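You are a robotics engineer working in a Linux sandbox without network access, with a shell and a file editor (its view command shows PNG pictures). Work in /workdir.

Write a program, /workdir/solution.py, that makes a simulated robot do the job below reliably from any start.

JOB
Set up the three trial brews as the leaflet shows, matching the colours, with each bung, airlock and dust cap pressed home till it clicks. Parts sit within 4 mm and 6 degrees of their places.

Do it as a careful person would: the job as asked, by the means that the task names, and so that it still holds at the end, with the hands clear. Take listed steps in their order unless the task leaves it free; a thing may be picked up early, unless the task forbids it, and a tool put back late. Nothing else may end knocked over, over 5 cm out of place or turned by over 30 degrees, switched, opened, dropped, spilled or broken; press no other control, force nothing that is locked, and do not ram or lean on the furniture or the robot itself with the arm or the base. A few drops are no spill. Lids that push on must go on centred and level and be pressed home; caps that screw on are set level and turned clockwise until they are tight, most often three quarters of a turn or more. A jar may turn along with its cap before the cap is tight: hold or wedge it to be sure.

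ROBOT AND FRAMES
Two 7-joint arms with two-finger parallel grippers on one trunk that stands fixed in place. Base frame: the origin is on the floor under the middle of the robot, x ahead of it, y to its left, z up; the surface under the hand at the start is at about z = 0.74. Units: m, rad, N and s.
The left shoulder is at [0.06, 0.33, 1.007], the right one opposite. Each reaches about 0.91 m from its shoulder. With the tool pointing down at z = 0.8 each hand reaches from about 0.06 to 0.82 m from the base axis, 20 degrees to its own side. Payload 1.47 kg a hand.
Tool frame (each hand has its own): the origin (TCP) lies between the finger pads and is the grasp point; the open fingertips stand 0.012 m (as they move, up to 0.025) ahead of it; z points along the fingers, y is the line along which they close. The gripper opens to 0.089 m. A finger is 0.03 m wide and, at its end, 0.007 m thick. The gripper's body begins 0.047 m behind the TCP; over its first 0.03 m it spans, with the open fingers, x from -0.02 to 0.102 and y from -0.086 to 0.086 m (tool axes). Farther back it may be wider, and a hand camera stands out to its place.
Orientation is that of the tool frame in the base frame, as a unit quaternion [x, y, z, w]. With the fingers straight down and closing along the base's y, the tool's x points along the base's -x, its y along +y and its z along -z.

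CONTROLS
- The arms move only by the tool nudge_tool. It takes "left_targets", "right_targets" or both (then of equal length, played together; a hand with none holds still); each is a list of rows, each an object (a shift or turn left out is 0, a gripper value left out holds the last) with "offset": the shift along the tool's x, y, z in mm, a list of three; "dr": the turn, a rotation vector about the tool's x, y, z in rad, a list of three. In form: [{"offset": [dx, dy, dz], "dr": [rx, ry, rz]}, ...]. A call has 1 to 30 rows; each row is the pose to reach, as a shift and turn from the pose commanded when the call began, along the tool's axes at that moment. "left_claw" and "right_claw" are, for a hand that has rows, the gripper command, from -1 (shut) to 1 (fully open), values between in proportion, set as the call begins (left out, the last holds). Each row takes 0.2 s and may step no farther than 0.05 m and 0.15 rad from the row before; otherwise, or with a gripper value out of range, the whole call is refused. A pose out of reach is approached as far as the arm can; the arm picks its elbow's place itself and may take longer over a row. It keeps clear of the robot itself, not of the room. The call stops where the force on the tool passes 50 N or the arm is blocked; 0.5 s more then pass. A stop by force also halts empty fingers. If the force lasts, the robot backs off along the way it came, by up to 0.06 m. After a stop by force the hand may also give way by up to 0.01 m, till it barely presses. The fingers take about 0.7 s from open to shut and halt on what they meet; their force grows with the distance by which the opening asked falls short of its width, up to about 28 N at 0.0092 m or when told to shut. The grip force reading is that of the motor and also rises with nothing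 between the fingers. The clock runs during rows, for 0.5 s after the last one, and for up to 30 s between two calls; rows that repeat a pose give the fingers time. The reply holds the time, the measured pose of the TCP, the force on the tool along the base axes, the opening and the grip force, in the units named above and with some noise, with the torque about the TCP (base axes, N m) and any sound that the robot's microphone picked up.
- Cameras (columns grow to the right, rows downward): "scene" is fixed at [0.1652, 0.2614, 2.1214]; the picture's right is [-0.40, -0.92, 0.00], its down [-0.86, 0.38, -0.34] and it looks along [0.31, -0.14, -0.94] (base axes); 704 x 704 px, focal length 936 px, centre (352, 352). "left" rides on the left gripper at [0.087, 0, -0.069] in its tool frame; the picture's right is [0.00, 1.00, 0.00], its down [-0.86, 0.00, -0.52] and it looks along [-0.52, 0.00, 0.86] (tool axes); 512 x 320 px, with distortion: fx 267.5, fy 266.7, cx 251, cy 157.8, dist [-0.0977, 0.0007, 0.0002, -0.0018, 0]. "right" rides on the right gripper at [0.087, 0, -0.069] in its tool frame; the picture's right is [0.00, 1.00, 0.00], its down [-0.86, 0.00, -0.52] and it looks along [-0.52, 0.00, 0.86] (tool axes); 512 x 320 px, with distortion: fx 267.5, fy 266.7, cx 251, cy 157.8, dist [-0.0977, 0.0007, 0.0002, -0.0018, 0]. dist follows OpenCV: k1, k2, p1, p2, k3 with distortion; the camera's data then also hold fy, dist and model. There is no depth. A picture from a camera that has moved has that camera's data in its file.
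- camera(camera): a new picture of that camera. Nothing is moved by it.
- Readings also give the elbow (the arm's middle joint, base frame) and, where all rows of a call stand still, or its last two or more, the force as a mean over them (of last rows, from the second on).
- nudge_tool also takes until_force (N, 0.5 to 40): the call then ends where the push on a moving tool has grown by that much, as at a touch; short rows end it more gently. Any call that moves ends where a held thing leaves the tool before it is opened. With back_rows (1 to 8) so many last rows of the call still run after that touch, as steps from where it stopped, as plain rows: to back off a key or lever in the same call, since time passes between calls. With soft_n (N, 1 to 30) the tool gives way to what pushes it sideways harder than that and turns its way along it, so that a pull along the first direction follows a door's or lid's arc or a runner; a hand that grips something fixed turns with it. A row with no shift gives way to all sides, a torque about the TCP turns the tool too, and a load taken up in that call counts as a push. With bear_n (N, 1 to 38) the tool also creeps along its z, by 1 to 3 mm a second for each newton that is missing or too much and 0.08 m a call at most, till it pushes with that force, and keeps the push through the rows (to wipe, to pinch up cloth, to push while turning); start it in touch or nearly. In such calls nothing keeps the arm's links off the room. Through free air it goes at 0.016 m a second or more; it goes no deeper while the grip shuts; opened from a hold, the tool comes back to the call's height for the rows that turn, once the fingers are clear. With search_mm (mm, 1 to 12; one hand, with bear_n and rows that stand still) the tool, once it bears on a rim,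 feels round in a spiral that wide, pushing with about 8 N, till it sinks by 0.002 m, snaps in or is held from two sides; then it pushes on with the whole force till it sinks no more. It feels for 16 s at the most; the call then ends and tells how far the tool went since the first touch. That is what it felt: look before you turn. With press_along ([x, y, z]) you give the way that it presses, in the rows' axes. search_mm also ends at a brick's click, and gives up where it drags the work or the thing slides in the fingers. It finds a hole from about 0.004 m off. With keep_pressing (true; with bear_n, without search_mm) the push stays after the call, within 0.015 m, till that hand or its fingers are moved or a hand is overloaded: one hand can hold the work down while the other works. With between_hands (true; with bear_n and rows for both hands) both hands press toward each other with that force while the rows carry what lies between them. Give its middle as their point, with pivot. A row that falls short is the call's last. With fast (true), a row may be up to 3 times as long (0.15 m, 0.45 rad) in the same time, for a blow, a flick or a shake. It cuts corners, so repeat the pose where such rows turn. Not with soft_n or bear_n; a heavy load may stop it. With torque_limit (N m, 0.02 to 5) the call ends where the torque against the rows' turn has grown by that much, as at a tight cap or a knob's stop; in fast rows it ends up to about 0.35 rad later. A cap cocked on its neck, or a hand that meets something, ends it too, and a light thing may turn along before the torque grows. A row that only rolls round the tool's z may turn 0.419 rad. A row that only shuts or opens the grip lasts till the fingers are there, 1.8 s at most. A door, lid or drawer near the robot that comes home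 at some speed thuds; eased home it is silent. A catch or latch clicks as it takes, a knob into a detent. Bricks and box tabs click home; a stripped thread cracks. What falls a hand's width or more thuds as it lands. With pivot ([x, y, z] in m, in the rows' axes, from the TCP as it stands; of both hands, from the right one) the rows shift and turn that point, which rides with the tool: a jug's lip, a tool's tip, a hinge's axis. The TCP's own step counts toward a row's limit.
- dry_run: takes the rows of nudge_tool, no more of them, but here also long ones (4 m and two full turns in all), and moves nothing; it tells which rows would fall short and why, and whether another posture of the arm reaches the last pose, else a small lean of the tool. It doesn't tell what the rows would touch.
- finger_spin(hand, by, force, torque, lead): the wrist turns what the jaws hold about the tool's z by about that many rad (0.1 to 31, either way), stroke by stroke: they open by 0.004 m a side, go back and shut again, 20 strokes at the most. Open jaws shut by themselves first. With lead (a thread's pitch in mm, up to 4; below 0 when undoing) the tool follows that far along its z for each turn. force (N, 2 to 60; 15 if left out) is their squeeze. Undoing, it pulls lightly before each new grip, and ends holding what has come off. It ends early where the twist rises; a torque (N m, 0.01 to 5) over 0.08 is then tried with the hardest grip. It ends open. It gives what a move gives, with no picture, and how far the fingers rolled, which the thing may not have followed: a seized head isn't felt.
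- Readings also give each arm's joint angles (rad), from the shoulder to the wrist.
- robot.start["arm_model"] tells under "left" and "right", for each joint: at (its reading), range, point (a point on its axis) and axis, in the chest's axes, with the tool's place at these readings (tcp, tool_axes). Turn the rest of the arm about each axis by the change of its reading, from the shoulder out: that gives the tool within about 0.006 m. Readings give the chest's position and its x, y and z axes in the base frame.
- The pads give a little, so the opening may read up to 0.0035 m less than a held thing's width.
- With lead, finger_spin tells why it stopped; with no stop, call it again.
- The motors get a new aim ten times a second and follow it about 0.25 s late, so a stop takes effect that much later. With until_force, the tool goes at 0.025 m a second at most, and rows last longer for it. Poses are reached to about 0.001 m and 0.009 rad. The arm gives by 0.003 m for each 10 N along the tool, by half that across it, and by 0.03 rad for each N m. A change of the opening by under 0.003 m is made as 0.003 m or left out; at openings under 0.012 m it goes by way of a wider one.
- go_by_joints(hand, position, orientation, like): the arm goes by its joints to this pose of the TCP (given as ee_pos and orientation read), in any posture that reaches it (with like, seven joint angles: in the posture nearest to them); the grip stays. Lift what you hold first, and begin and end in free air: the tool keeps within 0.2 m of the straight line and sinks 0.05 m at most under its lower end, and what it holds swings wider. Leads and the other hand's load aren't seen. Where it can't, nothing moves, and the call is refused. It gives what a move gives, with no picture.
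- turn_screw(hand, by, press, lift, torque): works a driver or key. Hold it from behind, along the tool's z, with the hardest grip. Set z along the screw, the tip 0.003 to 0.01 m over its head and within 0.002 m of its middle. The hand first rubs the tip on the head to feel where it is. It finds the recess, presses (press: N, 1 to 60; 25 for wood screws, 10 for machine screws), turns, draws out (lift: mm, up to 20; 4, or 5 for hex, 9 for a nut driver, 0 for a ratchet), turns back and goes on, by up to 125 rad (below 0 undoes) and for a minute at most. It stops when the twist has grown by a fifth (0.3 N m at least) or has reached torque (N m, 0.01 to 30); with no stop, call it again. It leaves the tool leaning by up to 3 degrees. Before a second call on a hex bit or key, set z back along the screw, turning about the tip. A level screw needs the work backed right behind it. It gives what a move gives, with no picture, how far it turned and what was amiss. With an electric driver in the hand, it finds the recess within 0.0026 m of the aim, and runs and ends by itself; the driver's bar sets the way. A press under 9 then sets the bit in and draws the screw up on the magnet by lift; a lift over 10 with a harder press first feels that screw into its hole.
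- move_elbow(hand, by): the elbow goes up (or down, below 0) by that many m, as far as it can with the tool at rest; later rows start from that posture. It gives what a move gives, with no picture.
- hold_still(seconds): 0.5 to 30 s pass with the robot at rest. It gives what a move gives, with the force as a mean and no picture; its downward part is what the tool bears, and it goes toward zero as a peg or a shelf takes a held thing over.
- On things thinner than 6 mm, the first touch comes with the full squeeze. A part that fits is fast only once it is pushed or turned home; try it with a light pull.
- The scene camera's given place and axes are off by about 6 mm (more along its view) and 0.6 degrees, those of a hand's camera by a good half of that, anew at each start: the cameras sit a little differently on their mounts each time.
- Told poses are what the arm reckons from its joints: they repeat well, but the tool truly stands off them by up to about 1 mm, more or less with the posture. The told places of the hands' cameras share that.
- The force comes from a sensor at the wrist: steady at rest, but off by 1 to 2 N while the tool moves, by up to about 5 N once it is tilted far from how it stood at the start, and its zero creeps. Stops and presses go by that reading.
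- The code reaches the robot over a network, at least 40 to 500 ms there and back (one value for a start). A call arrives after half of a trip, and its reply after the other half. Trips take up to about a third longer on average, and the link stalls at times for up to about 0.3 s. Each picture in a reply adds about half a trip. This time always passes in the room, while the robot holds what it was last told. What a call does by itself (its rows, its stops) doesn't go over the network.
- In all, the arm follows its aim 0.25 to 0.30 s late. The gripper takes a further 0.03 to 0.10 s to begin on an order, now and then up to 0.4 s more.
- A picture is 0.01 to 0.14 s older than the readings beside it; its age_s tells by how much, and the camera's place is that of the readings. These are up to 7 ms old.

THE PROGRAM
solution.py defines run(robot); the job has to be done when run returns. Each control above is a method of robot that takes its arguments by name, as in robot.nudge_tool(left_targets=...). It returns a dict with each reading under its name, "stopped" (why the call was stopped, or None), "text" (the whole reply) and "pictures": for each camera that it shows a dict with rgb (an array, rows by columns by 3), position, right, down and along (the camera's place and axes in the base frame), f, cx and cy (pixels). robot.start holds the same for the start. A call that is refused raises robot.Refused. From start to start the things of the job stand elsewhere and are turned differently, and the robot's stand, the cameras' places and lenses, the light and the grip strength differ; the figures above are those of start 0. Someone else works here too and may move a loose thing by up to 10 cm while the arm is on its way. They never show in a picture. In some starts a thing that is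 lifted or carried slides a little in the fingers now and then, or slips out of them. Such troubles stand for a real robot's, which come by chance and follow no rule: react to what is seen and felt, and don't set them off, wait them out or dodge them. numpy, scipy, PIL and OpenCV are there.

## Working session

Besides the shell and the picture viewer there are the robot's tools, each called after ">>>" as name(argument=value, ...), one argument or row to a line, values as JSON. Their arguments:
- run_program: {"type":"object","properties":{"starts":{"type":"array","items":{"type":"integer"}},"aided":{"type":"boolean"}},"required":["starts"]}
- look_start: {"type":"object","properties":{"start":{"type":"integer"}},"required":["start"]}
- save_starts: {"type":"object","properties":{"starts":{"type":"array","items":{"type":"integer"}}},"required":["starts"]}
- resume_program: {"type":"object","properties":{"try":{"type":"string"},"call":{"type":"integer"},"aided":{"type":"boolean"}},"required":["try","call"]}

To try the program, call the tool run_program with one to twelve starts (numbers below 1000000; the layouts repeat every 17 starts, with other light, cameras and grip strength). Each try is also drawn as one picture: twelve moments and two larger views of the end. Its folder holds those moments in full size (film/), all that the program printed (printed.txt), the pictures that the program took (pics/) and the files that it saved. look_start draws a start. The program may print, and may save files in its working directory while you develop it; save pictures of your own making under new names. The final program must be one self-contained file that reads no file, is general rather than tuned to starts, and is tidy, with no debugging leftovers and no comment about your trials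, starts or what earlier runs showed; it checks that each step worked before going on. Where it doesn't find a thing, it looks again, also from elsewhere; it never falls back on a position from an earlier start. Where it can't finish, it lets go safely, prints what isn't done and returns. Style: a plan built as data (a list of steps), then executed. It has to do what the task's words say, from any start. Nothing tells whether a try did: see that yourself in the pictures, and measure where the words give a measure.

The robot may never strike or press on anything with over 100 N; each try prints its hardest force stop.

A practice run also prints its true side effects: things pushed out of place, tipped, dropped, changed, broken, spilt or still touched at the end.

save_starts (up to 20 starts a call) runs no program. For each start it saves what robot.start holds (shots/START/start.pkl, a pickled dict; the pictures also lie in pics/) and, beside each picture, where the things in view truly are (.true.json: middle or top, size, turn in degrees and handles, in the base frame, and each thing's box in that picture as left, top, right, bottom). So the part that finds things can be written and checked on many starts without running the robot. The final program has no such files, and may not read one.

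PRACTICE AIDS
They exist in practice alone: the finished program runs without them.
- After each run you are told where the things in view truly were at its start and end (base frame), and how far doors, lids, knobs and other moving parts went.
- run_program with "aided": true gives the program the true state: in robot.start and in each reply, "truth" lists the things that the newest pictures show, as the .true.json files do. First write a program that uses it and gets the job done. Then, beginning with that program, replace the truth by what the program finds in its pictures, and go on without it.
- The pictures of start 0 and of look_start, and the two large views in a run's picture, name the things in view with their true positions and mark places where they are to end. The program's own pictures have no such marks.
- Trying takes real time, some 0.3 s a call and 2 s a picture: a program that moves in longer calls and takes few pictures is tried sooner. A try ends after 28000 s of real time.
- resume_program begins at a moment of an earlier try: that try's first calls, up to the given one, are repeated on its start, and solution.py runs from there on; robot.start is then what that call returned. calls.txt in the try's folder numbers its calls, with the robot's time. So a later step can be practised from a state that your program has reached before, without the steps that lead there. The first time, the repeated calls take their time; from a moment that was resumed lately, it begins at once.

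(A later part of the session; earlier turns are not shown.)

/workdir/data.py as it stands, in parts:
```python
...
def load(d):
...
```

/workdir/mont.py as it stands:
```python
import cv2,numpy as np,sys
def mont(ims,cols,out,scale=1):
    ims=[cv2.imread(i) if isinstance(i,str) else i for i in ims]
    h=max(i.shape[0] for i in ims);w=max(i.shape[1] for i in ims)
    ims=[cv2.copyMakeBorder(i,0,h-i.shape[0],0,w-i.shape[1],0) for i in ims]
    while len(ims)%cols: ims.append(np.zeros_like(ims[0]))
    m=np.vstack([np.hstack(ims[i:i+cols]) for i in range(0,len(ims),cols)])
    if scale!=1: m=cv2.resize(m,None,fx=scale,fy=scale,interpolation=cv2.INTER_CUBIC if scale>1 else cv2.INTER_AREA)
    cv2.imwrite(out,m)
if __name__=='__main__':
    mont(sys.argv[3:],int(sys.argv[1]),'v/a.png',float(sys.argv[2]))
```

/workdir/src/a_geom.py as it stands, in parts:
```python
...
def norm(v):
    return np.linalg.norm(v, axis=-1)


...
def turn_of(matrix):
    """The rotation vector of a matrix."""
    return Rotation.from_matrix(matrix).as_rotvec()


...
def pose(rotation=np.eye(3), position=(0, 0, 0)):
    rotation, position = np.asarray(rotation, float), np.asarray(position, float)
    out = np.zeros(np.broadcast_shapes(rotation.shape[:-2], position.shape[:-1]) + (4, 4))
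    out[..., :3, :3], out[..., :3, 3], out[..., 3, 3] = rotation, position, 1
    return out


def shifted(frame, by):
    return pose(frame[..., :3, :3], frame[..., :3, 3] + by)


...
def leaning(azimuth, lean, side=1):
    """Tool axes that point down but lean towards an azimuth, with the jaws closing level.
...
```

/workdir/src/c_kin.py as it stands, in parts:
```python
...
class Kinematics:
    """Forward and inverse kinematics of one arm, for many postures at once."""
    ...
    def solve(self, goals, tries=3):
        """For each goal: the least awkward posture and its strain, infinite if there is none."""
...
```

View /workdir/start0/pics/000_scene.png

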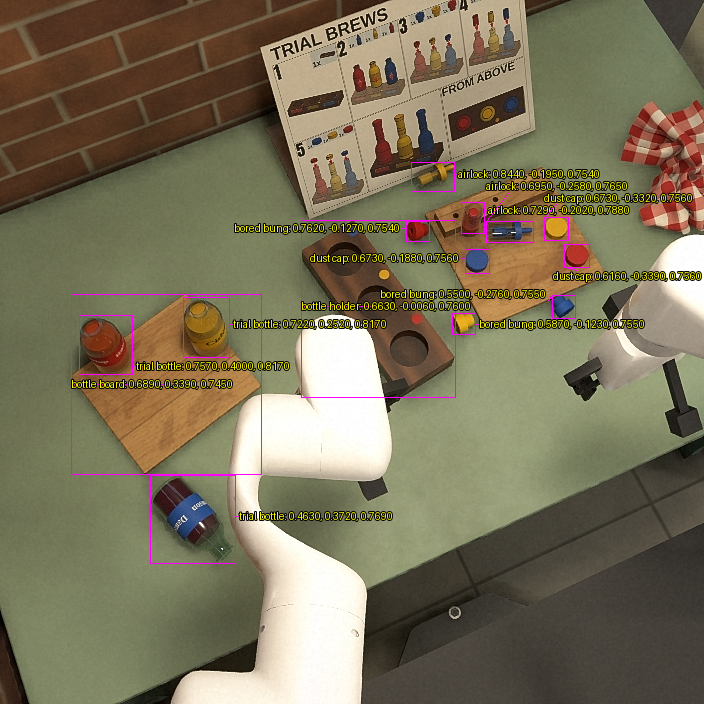

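```bash
cd /workdir && ls shots shots/10 shots/10/pics runs/005_start10 runs/005_start10/pics runs/004_start0/pics pics; cat shots/10/pics/*scene.true.json | python3 -c "
import json,sys
d=json.load(sys.stdin)
for t in (d if isinstance(d,list) else d.get('things',d)): print(t)
"
```

```text
pics:

runs/004_start0/pics:
000_left.json
000_left.png
000_right.json
000_right.png
000_scene.json
000_scene.png
002_right.json
002_right.png
004_right.json
004_right.png
007_right.json
007_right.png
009_right.json
009_right.png
012_right.json
012_right.png
014_right.json
014_right.png
016_right.json
016_right.png
019_left.json
019_left.png
021_left.json
021_left.png
024_left.json
024_left.png

runs/005_start10:
calls.txt
film
film.png
log.pkl
out.txt
pics
printed.txt
solution.py

runs/005_start10/pics:
000_left.json
000_left.png
000_right.json
000_right.png
000_scene.json
000_scene.png
005_right.json
005_right.png
007_right.json
007_right.png
010_right.json
010_right.png
012_right.json
012_right.png
015_right.json
015_right.png
019_left.json
019_left.png
021_left.json
021_left.png
024_left.json
024_left.png
026_left.json
026_left.png
029_left.json
029_left.png
033_left.json
033_left.png
036_left.json
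036_left.png
042_left.json
042_left.png

shots:
0
1
10
11
12
13
14
15
16
2
3
4
5
6
7
8
9

shots/10:
pics
start.pkl

shots/10/pics:
000_left.json
000_left.png
000_left.true.json
000_right.json
000_right.png
000_right.true.json
000_scene.json
000_scene.png
000_scene.true.json
{'name': 'bottle holder', 'centre': [0.554, -0.097, 0.76], 'size': [0.28, 0.1, 0.04], 'yaw': -43.0, 'tilt': 0, 'foot_top_z': [0.74, 0.78], 'box': [204, 387, 376, 431]}
{'name': 'trial bottle', 'centre': [0.704, 0.166, 0.817], 'size': [0.058, 0.058, 0.135], 'yaw': 92.0, 'tilt': 0, 'foot_top_z': [0.75, 0.885], 'box': [258, 300, 286, 365]}
{'name': 'trial bottle', 'centre': [0.553, 0.119, 0.817], 'size': [0.058, 0.058, 0.135], 'yaw': 160.0, 'tilt': 0, 'foot_top_z': [0.75, 0.885], 'box': [207, 315, 240, 387]}
{'name': 'trial bottle', 'centre': [0.58, 0.22, 0.817], 'size': [0.058, 0.058, 0.135], 'yaw': 76.0, 'tilt': 0, 'foot_top_z': [0.75, 0.885], 'box': [193, 305, 222, 372]}
{'name': 'bored bung', 'centre': [0.543, -0.511, 0.764], 'size': [0.031, 0.029, 0.028], 'yaw': 27.0, 'tilt': 0, 'foot_top_z': [0.75, 0.778], 'box': [482, 483, 509, 514]}
{'name': 'airlock', 'centre': [0.455, -0.41, 0.755], 'size': [0.03, 0.03, 0.072], 'yaw': -38.0, 'tilt': 90, 'foot_top_z': [0.738, 0.772], 'box': [371, 477, 400, 519]}
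{'name': 'dust cap', 'centre': [0.639, -0.356, 0.756], 'size': [0.036, 0.036, 0.013], 'yaw': 96.0, 'tilt': 0, 'foot_top_z': [0.75, 0.763], 'box': [431, 433, 456, 451]}
{'name': 'bored bung', 'centre': [0.571, -0.367, 0.764], 'size': [0.031, 0.029, 0.028], 'yaw': 3.0, 'tilt': 0, 'foot_top_z': [0.75, 0.778], 'box': [409, 441, 431, 466]}
{'name': 'airlock', 'centre': [0.703, -0.41, 0.788], 'size': [0.03, 0.03, 0.072], 'yaw': -90.0, 'tilt': 0, 'foot_top_z': [0.752, 0.824], 'box': [488, 396, 511, 435]}
{'name': 'dust cap', 'centre': [0.653, -0.487, 0.756], 'size': [0.036, 0.036, 0.013], 'yaw': 171.0, 'tilt': 0, 'foot_top_z': [0.75, 0.763], 'box': [511, 459, 539, 480]}
{'name': 'bored bung', 'centre': [0.562, -0.438, 0.764], 'size': [0.031, 0.029, 0.028], 'yaw': 6.0, 'tilt': 0, 'foot_top_z': [0.75, 0.778], 'box': [445, 459, 469, 486]}
{'name': 'airlock', 'centre': [0.773, -0.48, 0.755], 'size': [0.03, 0.03, 0.072], 'yaw': 0.0, 'tilt': 91, 'foot_top_z': [0.734, 0.776], 'box': [540, 430, 589, 460]}
{'name': 'dust cap', 'centre': [0.636, -0.294, 0.754], 'size': [0.036, 0.036, 0.013], 'yaw': -144.0, 'tilt': 28, 'foot_top_z': [0.736, 0.772], 'box': [399, 424, 423, 440]}
{'name': 'airlock board', 'centre': [0.628, -0.41, 0.756], 'size': [0.22, 0.22, 0.032], 'yaw': -90.0, 'tilt': 0, 'foot_top_z': [0.74, 0.772], 'box': [361, 410, 576, 526]}
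{'name': 'bottle board', 'centre': [0.633, 0.207, 0.745], 'size': [0.22, 0.2, 0.01], 'yaw': -83.0, 'tilt': 0, 'foot_top_z': [0.74, 0.75], 'box': [166, 347, 303, 387]}
```

```bash
cd /workdir && python3 mont.py 3 1.0 runs/004_start0/pics/00[2479]_right.png runs/004_start0/pics/01[246]_right.png runs/004_start0/pics/019_left.png runs/004_start0/pics/02[14]_left.png; python3 - <<'E'
import pickle
s=pickle.load(open('/workdir/shots/10/start.pkl','rb'))
print(s.keys()); print(s['text'][:3000])
E
```

```text
dict_keys(['stopped', 'text', 'clock', 'left_ee_pos', 'left_orientation', 'left_force', 'left_ft_torque', 'left_finger_gap', 'left_grip_force', 'left_joint angles', 'left_elbow', 'right_ee_pos', 'right_orientation', 'right_force', 'right_ft_torque', 'right_finger_gap', 'right_grip_force', 'right_joint angles', 'right_elbow', 'chest position', 'chest axes', 'pictures', 'arm_model'])
clock: 0.0
left_ee_pos: [0.3866, 0.0632, 1.0586]
left_orientation: [0.0, 1.0, 0.0, 0.0]
left_force: [0.0, 0.0, 0.0]
left_ft_torque: [0.0, 0.0, 0.0]
left_finger_gap: 0.0888
left_grip_force: 0.0
left_joint angles: [0.581, -0.197, 0.094, 1.988, 0.019, 1.349, -2.473]
left_elbow: [0.052, 0.329, 1.3052]
right_ee_pos: [0.387, -0.368, 1.0657]
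right_orientation: [0.0, 1.0, 0.0, 0.001]
right_force: [0.0, 0.0, 0.0]
right_ft_torque: [0.0, 0.0, 0.0]
right_finger_gap: 0.0888
right_grip_force: 0.1
right_joint angles: [-1.11, -0.731, 0.688, 2.21, 0.438, 1.541, 2.567]
right_elbow: [0.016, -0.1671, 1.252]
chest position: [0.0001, -0.0, 1.007]
chest axes: [[1.0, -0.0002, 0.0], [0.0002, 1.0, 0.0], [0.0, 0.0, 1.0]]
```

View /workdir/v/a.png

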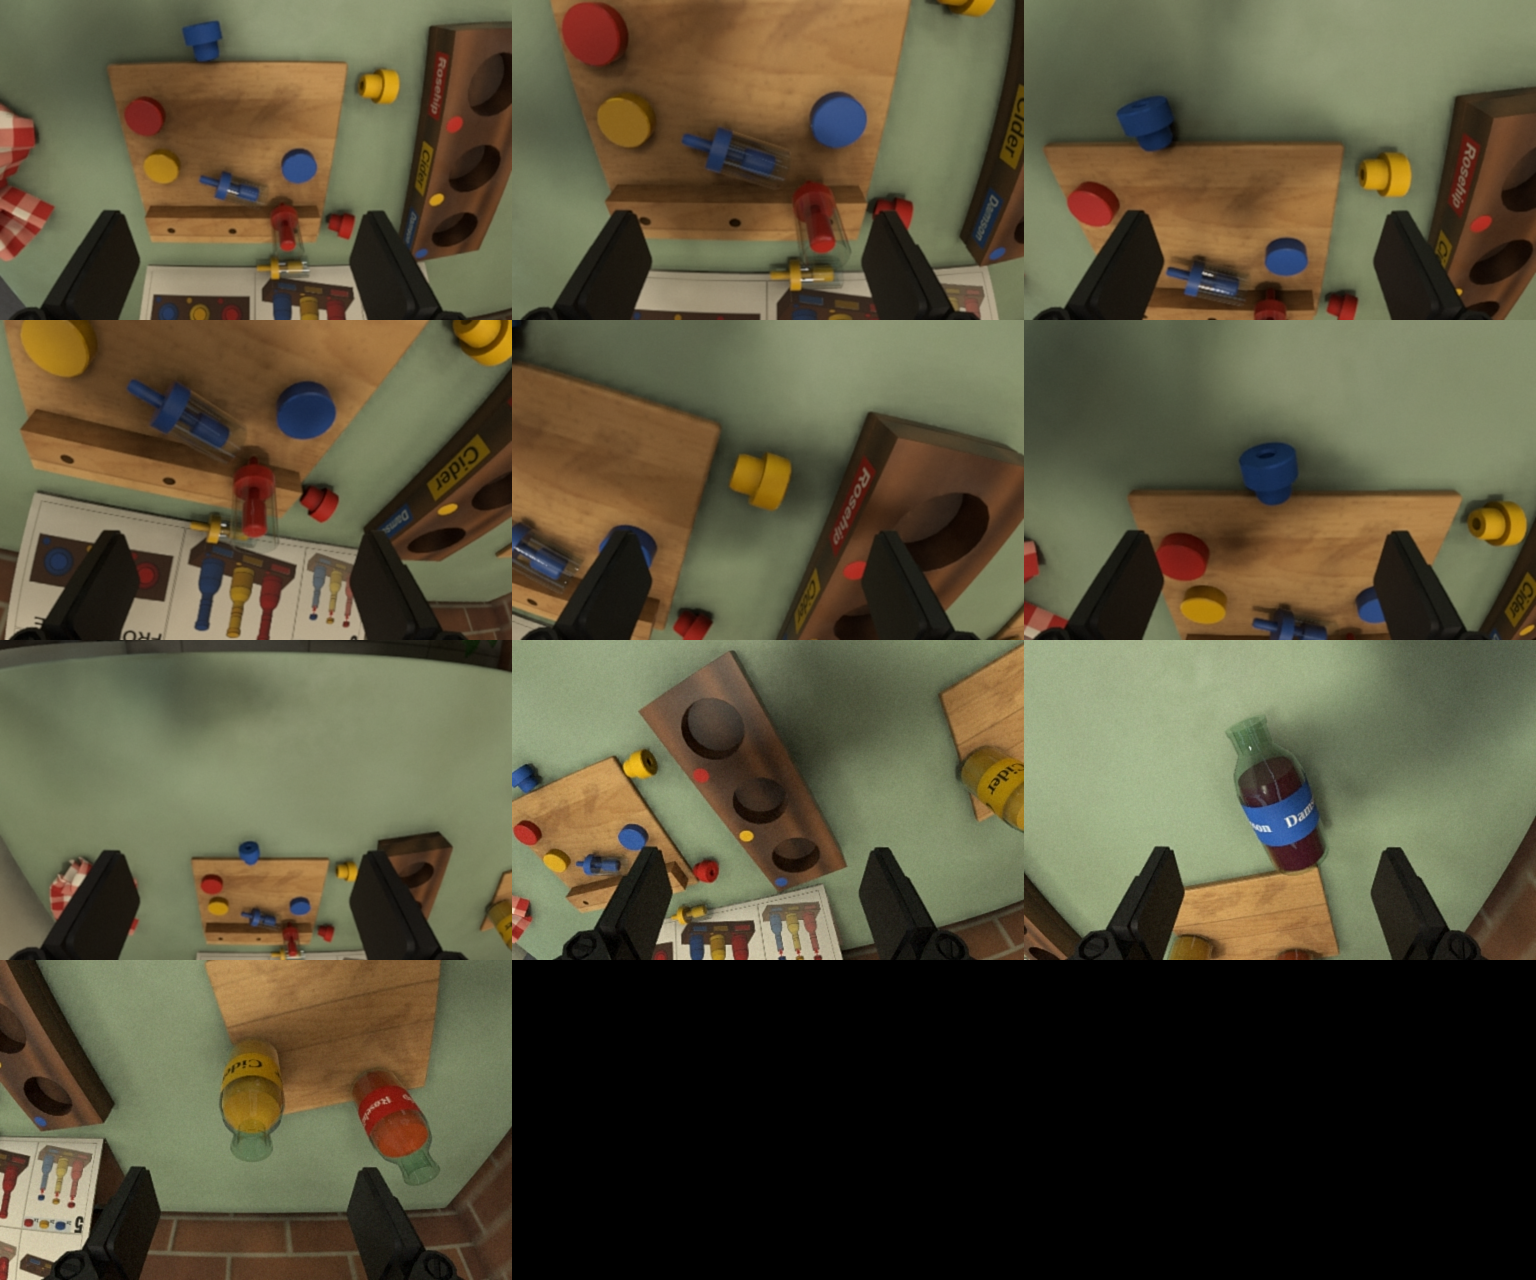

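View /workdir/shots/10/pics/000_scene.png

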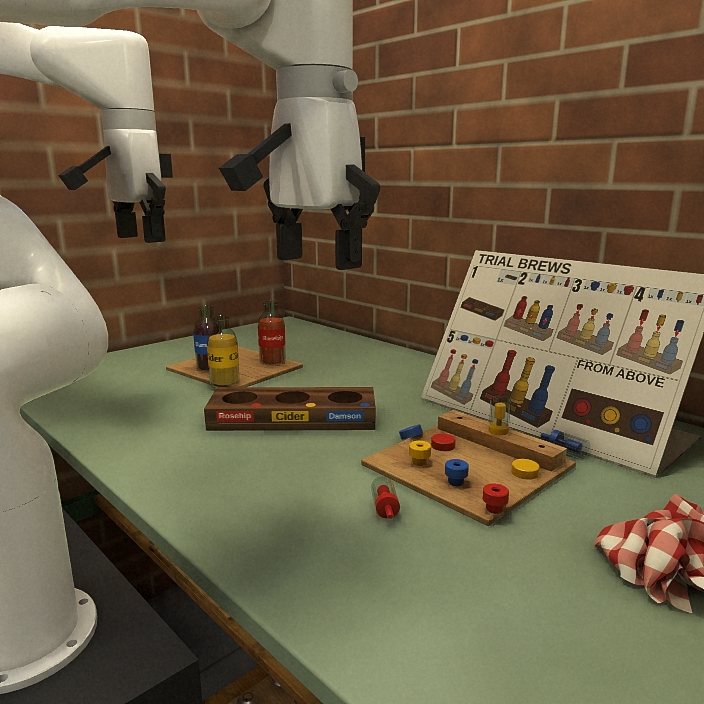

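```bash
cd /workdir && cat > exp_lib.py <<'E'
import pickle
class X:
    def __init__(s,robot):
        s.robot=robot; st=robot.start; s.out=open('out.txt','w')
        s.r=dict(st)
        if 'arm_model' not in st: st=dict(st,arm_model=MODEL)
        chest=pose(np.array(st['chest axes']).T,st['chest position'])
        s.K={h:Kinematics(st['arm_model'][h],chest) for h in ('left','right')}
        s.log=[]
    def p(s,*a): print(*a,file=s.out,flush=True)
    def T(s,h): return pose(Rotation.from_quat(s.r[h+'_orientation']).as_matrix(),s.r[h+'_ee_pos'])
    def take(s,r,h,tag=''):
        s.r.update(r)
        extra=[l for l in r['text'].split('\n') if not l.startswith(('left_','right_','chest','clock'))]
        s.p(tag,h,r.get('clock'),r.get(h+'_ee_pos'),'F',r.get(h+'_force'),'M',r.get(h+'_ft_torque'),'gap',r.get(h+'_finger_gap'),r.get(h+'_grip_force'),'stop',r['stopped'],extra,{k:v for k,v in r.items() if not k.startswith(('left_','right_','chest','clock','text','pictures','stopped','truth'))})
        return r
    def go(s,h,T,tag='go'):
        q,st=s.K[h].solve(T[None],6)
        r=s.robot.go_by_joints(hand=h,position=T[:3,3].tolist(),orientation=Rotation.from_matrix(T[:3,:3]).as_quat().tolist(),like=q[0].tolist())
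        s.take(r,h,tag); return s.still(h)
    def still(s,h,t=0.5): return s.take(s.robot.hold_still(seconds=t),h,'still')
    def line(s,h,T,step=0.02,claw=None,tag='line',extra=0,**kw):
        A=s.T(h); rel=np.linalg.inv(A)@T; d=rel[:3,3]; w=turn_of(rel[:3,:3])
        n=max(1,int(np.ceil(max(norm(d)/step,norm(w)/0.12))))
        rows=[dict(offset=(d*1000*min(k,n)/n).tolist(),dr=(w*min(k,n)/n).tolist()) for k in range(1,n+1+extra)]
        a={h+'_targets':rows}
        if claw is not None: a[h+'_claw']=claw
        return s.take(s.robot.nudge_tool(**a,**kw),h,tag)
    def rel(s,h,d,**kw): return s.line(h,shifted(s.T(h),np.array(d,float)),**kw)
    def claw(s,h,gap,n=1,tag='claw'):
        return s.take(s.robot.nudge_tool(**{h+'_targets':[dict(offset=[0,0,0])]*n,h+'_claw':float(np.clip(gap/0.089*2-1,-1,1))}),h,tag)
    def stay(s,h,n=3,tag='stay',**kw):
        return s.take(s.robot.nudge_tool(**{h+'_targets':[dict(offset=[0,0,0])]*n},**kw),h,tag)
    def pic(s,h,names=()):
        c=s.robot.camera(camera=h); 
        if h!='scene': s.log.append(dict(hand=h,pic=c['pictures'][h],read={k:v for k,v in s.r.items() if k!='pictures'},truth=c.get('truth')))
        pickle.dump(s.log,open('log.pkl','wb'))
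        for t in c.get('truth') or []:
            if t['name'] in names and abs(t['centre'][1]+0.09)<0.15: s.p('   truth',t['name'],t['centre'],t['tilt'])
        return c
E
cat > exp1.py <<'E'
N=('trial bottle','bored bung','airlock','dust cap')
def run(robot):
    x=X(robot); D=leaning(0.,0.)
    W=np.array([0.554,-0.097,0])
    x.go('right',pose(D,[0.40,-0.40,1.05]))
    x.go('left',pose(D,[0.553,0.119,0.96])); x.claw('left',0.06); x.pic('left')
    x.line('left',pose(D,[0.553,0.119,0.873])); x.claw('left',0); x.pic('left')
    x.rel('left',[0,0,0.06]); x.still('left')
    x.line('left',pose(D,W+[0,0,0.93])); x.pic('left',N)
    x.line('left',pose(D,W+[0,0,0.85]),until_force=5,step=0.01); x.still('left')
    x.claw('left',0.06); x.rel('left',[0,0,0.05]); x.pic('left',N)
    x.go('left',pose(D,[0.35,0.35,1.1]))
    x.go('right',pose(D,[0.571,-0.367,0.85])); x.claw('right',0.045); x.pic('right')
    x.line('right',pose(D,[0.571,-0.367,0.764+0.025])); x.claw('right',0); x.pic('right')
    x.rel('right',[0,0,0.14]); x.line('right',pose(D,W+[0,0,0.935])); x.still('right'); x.pic('right',N)
    for k in range(30):
        r=x.rel('right',[0,0,-0.0015],extra=2)
        if abs(r['right_force'][2])>38: break
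    x.pic('right',N)
    x.claw('right',0.045); x.rel('right',[0,0,0.03]); x.pic('right',N)
E
cat src/a_geom.py src/c_kin.py exp_lib.py exp1.py > solution.py
```

```text
(no output)
```

>>> run_program(
  starts=[10],
  aided=true,
)

```text
start 10: the program ran to its end; ended at 91 s after 65 calls; force stops 0; side effects: none; picture: runs/007_start10/film.png
truly, at the start (base frame, m): bottle holder middle [0.554, -0.097, 0.76], turned -43.0 degrees; trial bottle middle [0.704, 0.166, 0.817], turned 92.0 degrees; trial bottle middle [0.553, 0.119, 0.817], turned 160.0 degrees; trial bottle middle [0.58, 0.22, 0.817], turned 76.0 degrees; bored bung middle [0.543, -0.511, 0.764], turned 27.0 degrees; airlock middle [0.455, -0.41, 0.755], turned -38.0 degrees; dust cap middle [0.639, -0.356, 0.756], turned 96.0 degrees; bored bung middle [0.571, -0.367, 0.764], turned 3.0 degrees; airlock middle [0.703, -0.41, 0.788], turned -90.0 degrees; dust cap middle [0.653, -0.487, 0.756], turned 171.0 degrees; bored bung middle [0.562, -0.438, 0.764], turned 6.0 degrees; airlock middle [0.773, -0.48, 0.755], turned 0.0 degrees; dust cap middle [0.636, -0.294, 0.754], turned -144.0 degrees; airlock board middle [0.628, -0.41, 0.756], turned -90.0 degrees; bottle board middle [0.633, 0.207, 0.745], turned -83.0 degrees
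truly, at the end (base frame, m): bottle holder middle [0.551, -0.108, 0.76], turned -43.0 degrees; trial bottle middle [0.704, 0.166, 0.817], turned 92.0 degrees; trial bottle middle [0.64, -0.017, 0.769], turned 137.0 degrees; trial bottle middle [0.581, 0.22, 0.817], turned 76.0 degrees; bored bung middle [0.543, -0.511, 0.764], turned 27.0 degrees; airlock middle [0.455, -0.41, 0.755], turned -38.0 degrees; dust cap middle [0.639, -0.356, 0.756], turned 96.0 degrees; bored bung middle [0.556, -0.097, 0.768], turned -11.0 degrees; airlock middle [0.703, -0.41, 0.788], turned -90.0 degrees; dust cap middle [0.653, -0.487, 0.756], turned 171.0 degrees; bored bung middle [0.562, -0.438, 0.764], turned 6.0 degrees; airlock middle [0.773, -0.48, 0.755], turned 0.0 degrees; dust cap middle [0.636, -0.294, 0.754], turned -144.0 degrees; bottle board middle [0.633, 0.207, 0.745], turned -83.0 degrees; airlock board middle [0.628, -0.41, 0.756], turned -90.0 degrees; trial brew leaflet middle [0.88, -0.401, 0.873], turned -90.0 degrees
```

```bash
cd /workdir && head -30 runs/007_start10/out.txt | cut -c1-260
```

```text
go right 4.2 [0.4, -0.3999, 1.0495] F [-0.1, -0.1, 0.4] M [0.01, -0.02, 0.01] gap 0.0888 0.0 stop None [] {}
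still right 5.4 [0.4, -0.3999, 1.0497] F [0.0, -0.1, 0.6] M [0.02, 0.0, 0.01] gap 0.0888 0.0 stop None [] {}
go left 9.6 [0.5535, 0.1193, 0.9601] F [-0.1, 0.0, -0.1] M [0.0, -0.02, -0.01] gap 0.0888 0.1 stop None [] {}
still left 10.8 [0.5533, 0.1192, 0.9602] F [-0.1, -0.1, 0.3] M [0.02, -0.02, -0.01] gap 0.0888 0.1 stop None [] {}
claw left 12.2 [0.5533, 0.1192, 0.9602] F [-0.1, 0.2, 0.3] M [-0.03, -0.02, -0.01] gap 0.06 0.0 stop None ["left joints allow a turn about the tool's z of: [3.491, -2.618]"] {"left joints allow a turn about the tool's z of": [3.491, -2.618]}
line left 14.3 [0.5532, 0.1191, 0.8731] F [-0.4, 0.2, 0.4] M [-0.04, -0.06, 0.0] gap 0.06 0.1 stop None ["left joints allow a turn about the tool's z of: [4.014, -2.793]"] {"left joints allow a turn about the tool's z of": [4.014, -2.793]}
claw left 16.2 [0.5533, 0.1189, 0.8729] F [-0.1, 0.1, 0.5] M [-0.03, -0.02, 0.02] gap 0.0476 27.2 stop None ["left joints allow a turn about the tool's z of: [4.014, -2.793]"] {"left joints allow a turn about the tool's z of": [4.014, -2.793]}
line left 17.8 [0.5528, 0.1189, 0.9042] F [0.0, 0.2, -3.9] M [-0.02, -0.01, 0.0] gap 0.0313 27.6 stop stopped in row 3 (left hand): the held thing left the tool; the commanded pose is now the measured one ["left joints allow a turn about the tool's z of: [4.01
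still left 19.0 [0.5527, 0.119, 0.9039] F [0.0, 0.4, -3.8] M [-0.06, -0.01, 0.0] gap 0.0313 28.1 stop None [] {}
line left 21.9 [0.5546, -0.097, 0.9316] F [-0.1, 0.8, -1.4] M [0.07, 0.05, -0.01] gap 0.0315 28.0 stop None ["left joints allow a turn about the tool's z of: [4.014, -2.443]"] {"left joints allow a turn about the tool's z of": [4.014, -2.443]}
   truth trial bottle [0.568, -0.087, 0.851] 17
line left 23.5 [0.5542, -0.097, 0.9316] F [0.0, 0.1, -1.6] M [-0.04, 0.01, -0.01] gap 0.0315 27.6 stop stopped in row 2 (left hand): the force on the tool changed by as much as was asked; the commanded pose now lies on the row's line, as far along as the tool 
still left 24.7 [0.5543, -0.0971, 0.9316] F [-0.3, 0.2, -2.5] M [-0.01, 0.02, -0.01] gap 0.0315 28.1 stop None [] {}
claw left 26.1 [0.5543, -0.0971, 0.9317] F [-0.2, 0.0, 0.1] M [0.0, -0.03, 0.0] gap 0.0605 0.0 stop None ["left joints allow a turn about the tool's z of: [4.014, -2.443]"] {"left joints allow a turn about the tool's z of": [4.014, -2.443]}
line left 27.6 [0.5541, -0.0968, 0.9808] F [0.0, 0.2, 0.3] M [-0.02, -0.01, -0.01] gap 0.0605 0.0 stop None ["left joints allow a turn about the tool's z of: [4.014, -2.443]"] {"left joints allow a turn about the tool's z of": [4.014, -2.443]}
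   truth trial bottle [0.64, -0.017, 0.769] 90
go left 30.5 [0.3501, 0.35, 1.1] F [-0.1, 0.2, 0.0] M [-0.03, -0.03, 0.0] gap 0.0605 0.1 stop None [] {}
still left 31.8 [0.35, 0.35, 1.0998] F [-0.2, -0.1, 0.1] M [0.01, -0.04, 0.0] gap 0.0605 0.0 stop None [] {}
go right 33.5 [0.5711, -0.3669, 0.8498] F [0.5, 0.3, -0.3] M [-0.06, 0.05, 0.01] gap 0.0888 0.1 stop None [] {}
still right 34.8 [0.5712, -0.3669, 0.8502] F [0.3, 0.0, 0.2] M [0.0, 0.04, 0.0] gap 0.0888 0.1 stop None [] {}
claw right 36.1 [0.5712, -0.367, 0.8502] F [0.2, 0.1, 0.0] M [-0.02, 0.02, 0.01] gap 0.0453 0.0 stop None ["right joints allow a turn about the tool's z of: [3.316, -3.142]"] {"right joints allow a turn about the tool's z of": [3.316, -3.142]}
line right 38.0 [0.571, -0.3673, 0.789] F [0.2, 0.1, -0.1] M [-0.02, 0.03, 0.01] gap 0.0453 0.0 stop None ["right joints allow a turn about the tool's z of: [3.84, -3.665]"] {"right joints allow a turn about the tool's z of": [3.84, -3.665]}
claw right 39.7 [0.571, -0.3673, 0.7894] F [0.4, 0.1, 0.8] M [0.04, 0.04, 0.01] gap 0.0248 28.4 stop None ["right joints allow a turn about the tool's z of: [3.84, -3.665]"] {"right joints allow a turn about the tool's z of": [3.84, -3.665]}
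line right 42.2 [0.5704, -0.3669, 0.9288] F [0.0, 0.2, -0.7] M [-0.02, 0.01, 0.0] gap 0.0248 28.0 stop None ["right joints allow a turn about the tool's z of: [3.142, -2.967]"] {"right joints allow a turn about the tool's z of": [3.142, -2.967]}
line right 45.8 [0.555, -0.0968, 0.9348] F [0.1, -0.2, -0.3] M [0.03, 0.01, 0.01] gap 0.0248 28.3 stop None ["right joints allow a turn about the tool's z of: [2.618, -3.665]"] {"right joints allow a turn about the tool's z of": [2.618, -3.665]}
still right 47.0 [0.5549, -0.0971, 0.935] F [0.0, 0.0, -0.3] M [0.0, 0.0, 0.01] gap 0.0248 27.9 stop None [] {}
   truth trial bottle [0.64, -0.017, 0.769] 90
   truth bored bung [0.555, -0.097, 0.91] 0
line right 48.7 [0.555, -0.0972, 0.9337] F [0.1, 0.1, 0.2] M [-0.01, 0.02, 0.01] gap 0.0248 27.8 stop None ["right joints allow a turn about the tool's z of: [2.618, -3.665]"] {"right joints allow a turn about the tool's z of": [2.618, -3.665]}
line right 50.1 [0.5548, -0.0971, 0.9318] F [0.3, 0.2, 0.1] M [-0.02, 0.05, 0.01] gap 0.0248 28.2 stop None ["right joints allow a turn about the tool's z of: [2.618, -3.665]"] {"right joints allow a turn about the tool's z of": [2.618, -3.665]}
```

View /workdir/runs/007_start10/film.png

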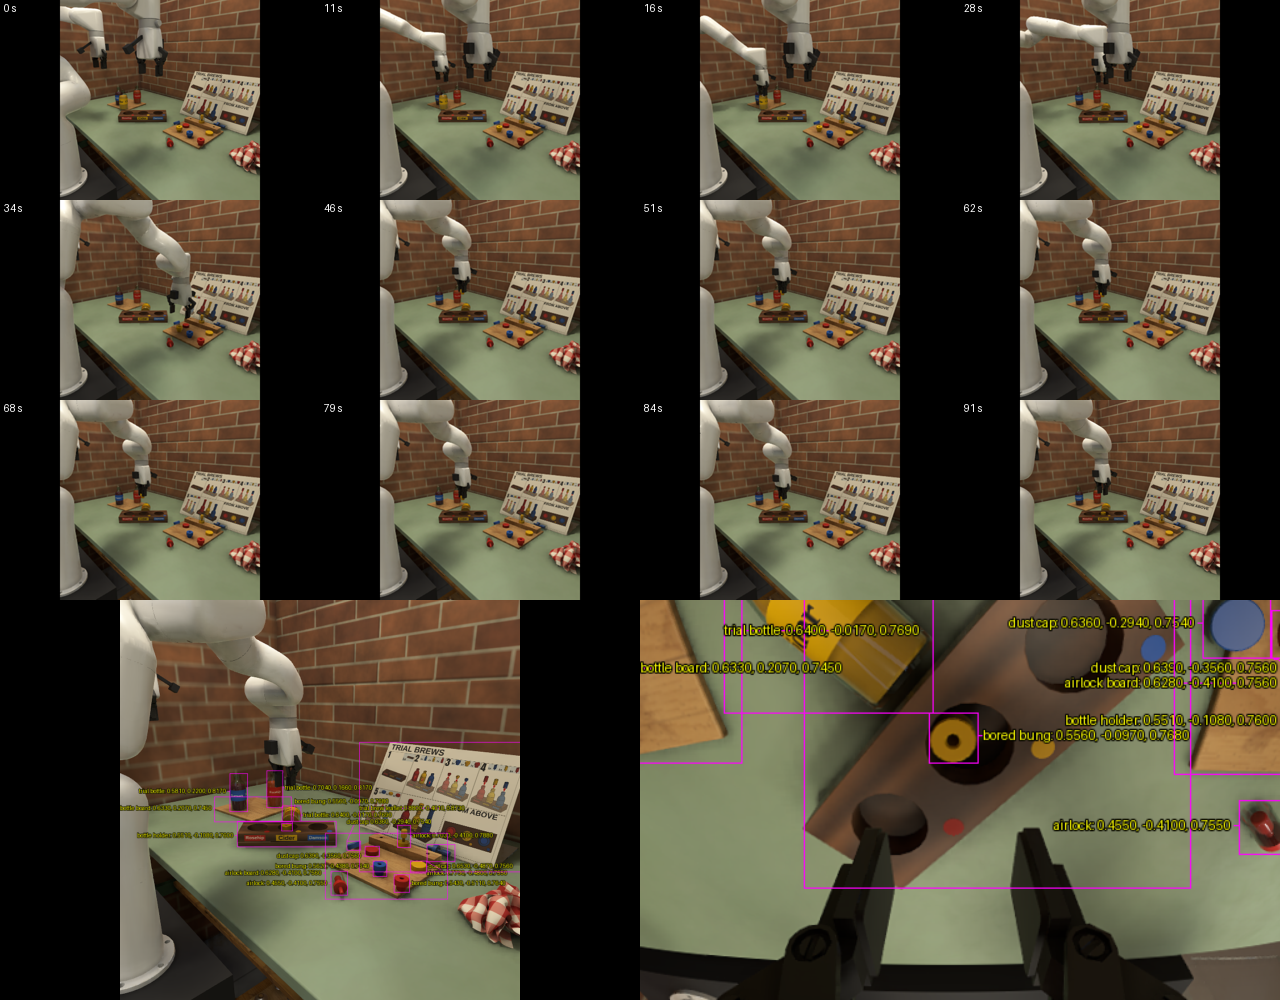

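```bash
cd /workdir && sed -i "s/if not l.startswith(('left_','right_','chest','clock'))\]/if not l.startswith(('left','right','chest','clock'))]/; s/if not k.startswith(('left_','right_','chest'/if not k.startswith(('left','right','chest'/" exp_lib.py && cat > exp1.py <<'E'
N=('trial bottle','bored bung','airlock','dust cap')
def run(robot):
    x=X(robot); D=leaning(0.,0.)
    W=np.array([0.554,-0.097,0])
    x.go('right',pose(D,[0.40,-0.40,1.05]))
    x.go('left',pose(D,[0.553,0.119,0.96])); x.claw('left',0.06); x.pic('left')
    x.line('left',pose(D,[0.553,0.119,0.8875])); x.claw('left',0); x.pic('left')
    x.rel('left',[0,0,0.06]); x.still('left')
    x.line('left',pose(D,W+[0,0,0.94])); x.pic('left',N)
    x.line('left',pose(D,W+[0,0,0.87]),until_force=6,step=0.01); x.still('left')
    x.claw('left',0.06); x.rel('left',[0,0,0.05]); x.pic('left',N)
    x.go('left',pose(D,[0.35,0.35,1.1]))
    x.go('right',pose(D,[0.571,-0.367,0.85])); x.claw('right',0.045); x.pic('right')
    x.line('right',pose(D,[0.571,-0.367,0.766+0.025])); x.claw('right',0); x.pic('right')
    x.rel('right',[0,0,0.14]); x.line('right',pose(D,W+[0,0,0.937])); x.still('right'); x.pic('right',N)
    for k in range(26):
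        r=x.stay('right',3) if 0 else x.take(robot.nudge_tool(right_targets=[dict(offset=[0,0,1.5])]*3),'right')
        if abs(r['right_force'][2])>38: break
    x.pic('right',N)
    x.claw('right',0.045); x.rel('right',[0,0,0.03]); x.pic('right',N)
E
cat src/a_geom.py src/c_kin.py exp_lib.py exp1.py > solution.py
```

```text
(no output)
```

>>> run_program(
  starts=[10],
  aided=true,
)

```text
start 10: the program ran to its end; ended at 89 s after 61 calls; force stops 0; side effects: none; picture: runs/008_start10/film.png
truly, at the start (base frame, m): bottle holder middle [0.554, -0.097, 0.76], turned -43.0 degrees; trial bottle middle [0.704, 0.166, 0.817], turned 92.0 degrees; trial bottle middle [0.553, 0.119, 0.817], turned 160.0 degrees; trial bottle middle [0.58, 0.22, 0.817], turned 76.0 degrees; bored bung middle [0.543, -0.511, 0.764], turned 27.0 degrees; airlock middle [0.455, -0.41, 0.755], turned -38.0 degrees; dust cap middle [0.639, -0.356, 0.756], turned 96.0 degrees; bored bung middle [0.571, -0.367, 0.764], turned 3.0 degrees; airlock middle [0.703, -0.41, 0.788], turned -90.0 degrees; dust cap middle [0.653, -0.487, 0.756], turned 171.0 degrees; bored bung middle [0.562, -0.438, 0.764], turned 6.0 degrees; airlock middle [0.773, -0.48, 0.755], turned 0.0 degrees; dust cap middle [0.636, -0.294, 0.754], turned -144.0 degrees; airlock board middle [0.628, -0.41, 0.756], turned -90.0 degrees; bottle board middle [0.633, 0.207, 0.745], turned -83.0 degrees
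truly, at the end (base frame, m): bottle holder middle [0.554, -0.097, 0.76], turned -43.0 degrees; trial bottle middle [0.704, 0.166, 0.817], turned 92.0 degrees; trial bottle middle [0.555, -0.097, 0.821], turned 160.0 degrees; trial bottle middle [0.58, 0.22, 0.817], turned 76.0 degrees; bored bung middle [0.543, -0.511, 0.764], turned 27.0 degrees; airlock middle [0.455, -0.41, 0.755], turned -38.0 degrees; dust cap middle [0.639, -0.356, 0.756], turned 96.0 degrees; bored bung middle [0.555, -0.097, 0.889], turned 1.0 degrees; airlock middle [0.703, -0.41, 0.788], turned -90.0 degrees; dust cap middle [0.653, -0.487, 0.756], turned 171.0 degrees; bored bung middle [0.562, -0.438, 0.764], turned 6.0 degrees; airlock middle [0.773, -0.48, 0.755], turned 0.0 degrees; dust cap middle [0.636, -0.294, 0.754], turned -144.0 degrees; bottle board middle [0.633, 0.207, 0.745], turned -83.0 degrees; airlock board middle [0.628, -0.41, 0.756], turned -90.0 degrees
```

```bash
cd /workdir && cat runs/008_start10/out.txt | cut -c1-230
```

```text
go right 4.2 [0.3999, -0.4002, 1.0499] F [-0.2, 0.0, 0.4] M [0.0, -0.02, 0.0] gap 0.0888 0.0 stop None [] {}
still right 5.5 [0.4, -0.4002, 1.0502] F [-0.2, 0.0, 0.4] M [-0.01, -0.03, 0.01] gap 0.0888 0.0 stop None [] {}
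go left 9.7 [0.5529, 0.1191, 0.9596] F [-0.1, 0.0, 0.1] M [0.0, -0.03, 0.0] gap 0.0888 0.1 stop None [] {}
still left 10.9 [0.5526, 0.119, 0.9599] F [-0.5, 0.3, 0.2] M [-0.04, -0.09, 0.0] gap 0.0888 0.1 stop None [] {}
claw left 12.0 [0.5526, 0.119, 0.9599] F [-0.3, 0.0, 0.4] M [-0.01, -0.05, -0.01] gap 0.06 0.0 stop None [] {}
line left 13.9 [0.5531, 0.1189, 0.8878] F [-0.6, 0.6, 0.2] M [-0.08, -0.09, -0.01] gap 0.06 0.1 stop None [] {}
claw left 15.3 [0.5531, 0.1189, 0.8879] F [-0.2, -0.1, 0.3] M [0.0, -0.05, -0.01] gap 0.0313 27.8 stop None [] {}
line left 17.0 [0.5527, 0.1195, 0.9467] F [-0.2, 0.0, -4.3] M [0.0, -0.03, -0.01] gap 0.0313 27.6 stop None [] {}
still left 18.2 [0.5529, 0.1194, 0.9469] F [-0.1, 0.1, -3.9] M [-0.01, -0.02, 0.0] gap 0.0313 28.1 stop None [] {}
line left 21.2 [0.5537, -0.0968, 0.941] F [0.5, 0.3, -3.8] M [-0.05, 0.05, -0.01] gap 0.0313 28.3 stop None [] {}
   truth trial bottle [0.554, -0.097, 0.87] 0
line left 24.7 [0.5541, -0.0973, 0.8919] F [0.2, 0.1, -2.7] M [-0.08, -0.14, 0.0] gap 0.0308 27.5 stop stopped in row 7 (left hand): the force on the tool changed by as much as was asked; the commanded pose now lies on the row's l
still left 26.0 [0.5541, -0.0974, 0.8919] F [-0.2, 0.5, -2.8] M [-0.07, -0.11, 0.0] gap 0.0308 28.0 stop None [] {}
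claw left 27.3 [0.5537, -0.0972, 0.8921] F [-0.2, 0.1, 0.1] M [-0.01, -0.05, 0.0] gap 0.0596 0.0 stop None [] {}
line left 28.7 [0.5536, -0.0971, 0.9417] F [-0.1, 0.1, -0.1] M [-0.01, -0.02, 0.0] gap 0.0596 0.2 stop None [] {}
   truth trial bottle [0.554, -0.097, 0.821] 0
go left 31.5 [0.3496, 0.3506, 1.1003] F [-0.1, 0.0, -0.3] M [0.0, -0.02, 0.01] gap 0.0596 0.0 stop None [] {}
still left 32.7 [0.3497, 0.3501, 1.1001] F [0.2, 0.1, -0.3] M [-0.02, 0.03, 0.0] gap 0.0596 0.1 stop None [] {}
go right 35.3 [0.5706, -0.3669, 0.8504] F [0.3, 0.0, 0.2] M [0.0, 0.03, 0.0] gap 0.0888 0.1 stop None [] {}
still right 36.5 [0.5706, -0.3669, 0.8504] F [0.1, 0.0, 0.1] M [0.0, 0.01, 0.0] gap 0.0888 0.0 stop None [] {}
claw right 39.2 [0.5705, -0.3669, 0.8501] F [0.2, 0.3, 0.1] M [-0.03, 0.03, -0.01] gap 0.0453 0.2 stop None [] {}
line right 40.9 [0.5716, -0.3677, 0.791] F [0.2, 0.1, 0.3] M [-0.01, 0.04, 0.01] gap 0.0453 0.1 stop None [] {}
claw right 42.2 [0.572, -0.3677, 0.7917] F [-0.4, 0.1, 2.8] M [0.02, 0.09, 0.02] gap 0.0248 27.7 stop None [] {}
line right 44.8 [0.5709, -0.3666, 0.9305] F [0.0, 0.0, -0.6] M [0.0, 0.01, 0.01] gap 0.0248 27.3 stop None [] {}
line right 48.4 [0.5547, -0.0964, 0.937] F [0.6, -0.1, -0.2] M [0.03, 0.06, 0.0] gap 0.0283 28.2 stop None [] {}
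still right 49.6 [0.5549, -0.0965, 0.9374] F [0.1, -0.2, -0.1] M [0.03, 0.01, 0.01] gap 0.0297 27.8 stop None [] {}
   truth trial bottle [0.554, -0.097, 0.821] 0
   truth bored bung [0.554, -0.097, 0.91] 0
 right 51.4 [0.5546, -0.0967, 0.9356] F [-0.1, -0.1, 0.0] M [0.01, -0.02, 0.01] gap 0.0297 28.1 stop None [] {}
 right 52.7 [0.5547, -0.0967, 0.9344] F [0.2, 0.0, 0.1] M [-0.01, 0.02, 0.01] gap 0.0297 28.2 stop None [] {}
 right 54.1 [0.5546, -0.0969, 0.9326] F [-0.1, -0.2, 0.2] M [0.02, -0.03, 0.01] gap 0.0297 27.6 stop None [] {}
 right 55.4 [0.5545, -0.0966, 0.9315] F [-0.1, 0.0, -0.2] M [0.0, -0.02, 0.01] gap 0.0297 28.2 stop None [] {}
 right 56.8 [0.5542, -0.0973, 0.9296] F [0.5, -0.1, -0.1] M [0.01, 0.07, 0.01] gap 0.0297 28.2 stop None [] {}
 right 58.2 [0.5541, -0.0975, 0.9286] F [0.2, 0.1, 0.1] M [-0.02, 0.02, 0.01] gap 0.0297 28.3 stop None [] {}
 right 59.5 [0.5544, -0.0973, 0.9272] F [0.0, 0.0, 1.3] M [-0.03, 0.01, 0.0] gap 0.0297 27.6 stop None [] {}
 right 60.9 [0.5546, -0.0971, 0.9265] F [-0.2, 0.2, 2.4] M [-0.06, 0.0, 0.01] gap 0.0297 27.5 stop None [] {}
 right 62.2 [0.5547, -0.0969, 0.9262] F [-0.7, -0.2, 4.1] M [-0.07, 0.05, 0.01] gap 0.0297 28.1 stop None [] {}
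 right 63.6 [0.5547, -0.0967, 0.9254] F [-1.4, -0.2, 5.8] M [-0.1, 0.07, 0.01] gap 0.0297 27.9 stop None [] {}
 right 65.0 [0.5546, -0.097, 0.9231] F [-1.5, -0.7, 5.4] M [-0.05, 0.05, 0.01] gap 0.0297 28.0 stop None [] {}
 right 66.3 [0.5548, -0.0969, 0.9228] F [-1.7, -0.7, 6.7] M [-0.07, 0.06, 0.01] gap 0.0297 27.6 stop None [] {}
 right 67.7 [0.5552, -0.0968, 0.9225] F [-1.7, -0.8, 8.3] M [-0.07, 0.1, 0.01] gap 0.0297 28.0 stop None [] {}
 right 69.0 [0.555, -0.097, 0.922] F [-2.0, -0.5, 9.3] M [-0.09, 0.1, 0.01] gap 0.0297 27.6 stop None [] {}
 right 70.4 [0.5561, -0.0963, 0.9221] F [-2.3, -0.6, 10.8] M [-0.08, 0.12, 0.01] gap 0.0297 27.8 stop None [] {}
 right 71.8 [0.556, -0.0964, 0.9218] F [-2.6, -0.9, 12.4] M [-0.05, 0.13, 0.01] gap 0.0297 27.7 stop None [] {}
 right 73.1 [0.5566, -0.0962, 0.9213] F [-2.7, -1.0, 13.2] M [-0.04, 0.12, 0.0] gap 0.0297 27.5 stop None [] {}
 right 74.5 [0.5564, -0.0961, 0.9207] F [-3.5, -0.9, 15.7] M [-0.09, 0.14, 0.04] gap 0.0297 27.6 stop None [] {}
 right 75.8 [0.5559, -0.0961, 0.9186] F [-2.7, -1.4, 14.9] M [-0.1, 0.18, 0.01] gap 0.0297 27.7 stop None [] {}
 right 77.2 [0.5556, -0.0965, 0.9171] F [-3.2, -0.9, 14.8] M [-0.09, 0.14, 0.02] gap 0.0297 28.1 stop None ['heard: snap'] {'heard': 'snap'}
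 right 78.6 [0.556, -0.0963, 0.9168] F [-4.4, -2.2, 16.6] M [-0.1, 0.25, 0.07] gap 0.0297 28.0 stop None [] {}
 right 79.9 [0.5559, -0.0965, 0.9168] F [-4.6, -1.8, 18.1] M [-0.1, 0.26, 0.06] gap 0.0297 27.8 stop None [] {}
 right 81.3 [0.5561, -0.0963, 0.9166] F [-4.8, -3.0, 21.0] M [-0.16, 0.31, 0.05] gap 0.0297 27.6 stop None [] {}
 right 82.7 [0.5563, -0.0963, 0.9164] F [-5.2, -3.3, 22.8] M [-0.18, 0.29, 0.08] gap 0.0297 27.7 stop None [] {}
 right 84.0 [0.5565, -0.0962, 0.9164] F [-5.9, -3.8, 25.7] M [-0.2, 0.31, 0.11] gap 0.0297 27.7 stop None [] {}
 right 85.4 [0.5569, -0.0964, 0.9167] F [-6.2, -3.9, 27.3] M [-0.24, 0.32, 0.13] gap 0.0297 28.0 stop None [] {}
   truth trial bottle [0.556, -0.097, 0.822] 1
   truth bored bung [0.557, -0.096, 0.889] 1
claw right 87.7 [0.5559, -0.0965, 0.9168] F [0.1, 0.2, 0.4] M [-0.03, 0.02, 0.0] gap 0.0449 0.0 stop None [] {}
line right 88.9 [0.5553, -0.097, 0.9276] F [0.3, -0.1, -0.1] M [0.02, 0.04, 0.0] gap 0.0449 0.0 stop None [] {}
   truth trial bottle [0.555, -0.097, 0.821] 0
   truth bored bung [0.555, -0.097, 0.889] 0
```

```bash
cd /workdir && tail -4 runs/008_start10/calls.txt | cut -c1-200; python3 - <<'E'
import pickle
s=pickle.load(open('shots/10/start.pkl','rb'))
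open('model10.py','w').write('MODEL='+repr(s['arm_model'])+'\n')
E
cat > exp2.py <<'E'
N=('trial bottle','bored bung','airlock','dust cap')
def run(robot):
    if 'right_ee_pos' not in robot.start: robot.start=robot.hold_still(seconds=0.5)
    x=X(robot); D=leaning(0.,0.)
    W=np.array([0.555,-0.097,0])
    x.rel('right',[0,0,0.05])
    R=leaning(np.radians(90),0.)
    x.go('right',pose(R,[0.703,-0.41,0.90])); x.claw('right',0.045); x.pic('right')
    x.line('right',pose(R,[0.703,-0.41,0.827])); x.claw('right',0); x.pic('right')
    x.rel('right',[0,0,0.06]); x.rel('right',[-0.08,0,0.11]); x.go('right',pose(D,W+[0.001,0.0015,0.986])); x.pic('right',N)
    x.rel('right',[0,0,-0.012],until_force=2); x.pic('right',N)
    x.stay('right',3,bear_n=25,search_mm=4); x.pic('right',N)
    x.stay('right',5,bear_n=30); x.pic('right',N)
    x.claw('right',0.045); x.rel('right',[0,0,0.05]); x.pic('right',N)
    x.go('right',pose(R,[0.653,-0.487,0.86])); x.claw('right',0.05); x.pic('right')
    x.line('right',pose(R,[0.653,-0.487,0.7515+0.0245])); x.claw('right',0); x.pic('right')
    x.rel('right',[0,0,0.06]); x.rel('right',[-0.05,0,0.16]);x.go('right',pose(D,W+[0.001,0.0015,0.99])); x.pic('right',N)
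    x.rel('right',[0,0,-0.022],until_force=2); x.pic('right',N)
    x.stay('right',3,bear_n=25,search_mm=4); x.pic('right',N)
    x.stay('right',5,bear_n=30); x.pic('right',N)
    x.claw('right',0.055); x.rel('right',[0,0,0.05]); x.pic('right',N)
E
cat src/a_geom.py src/c_kin.py model10.py exp_lib.py exp2.py > solution.py
```

```text
58 85.6 s camera
59 87.7 s nudge_tool
60 88.9 s nudge_tool
61 89.1 s camera
```

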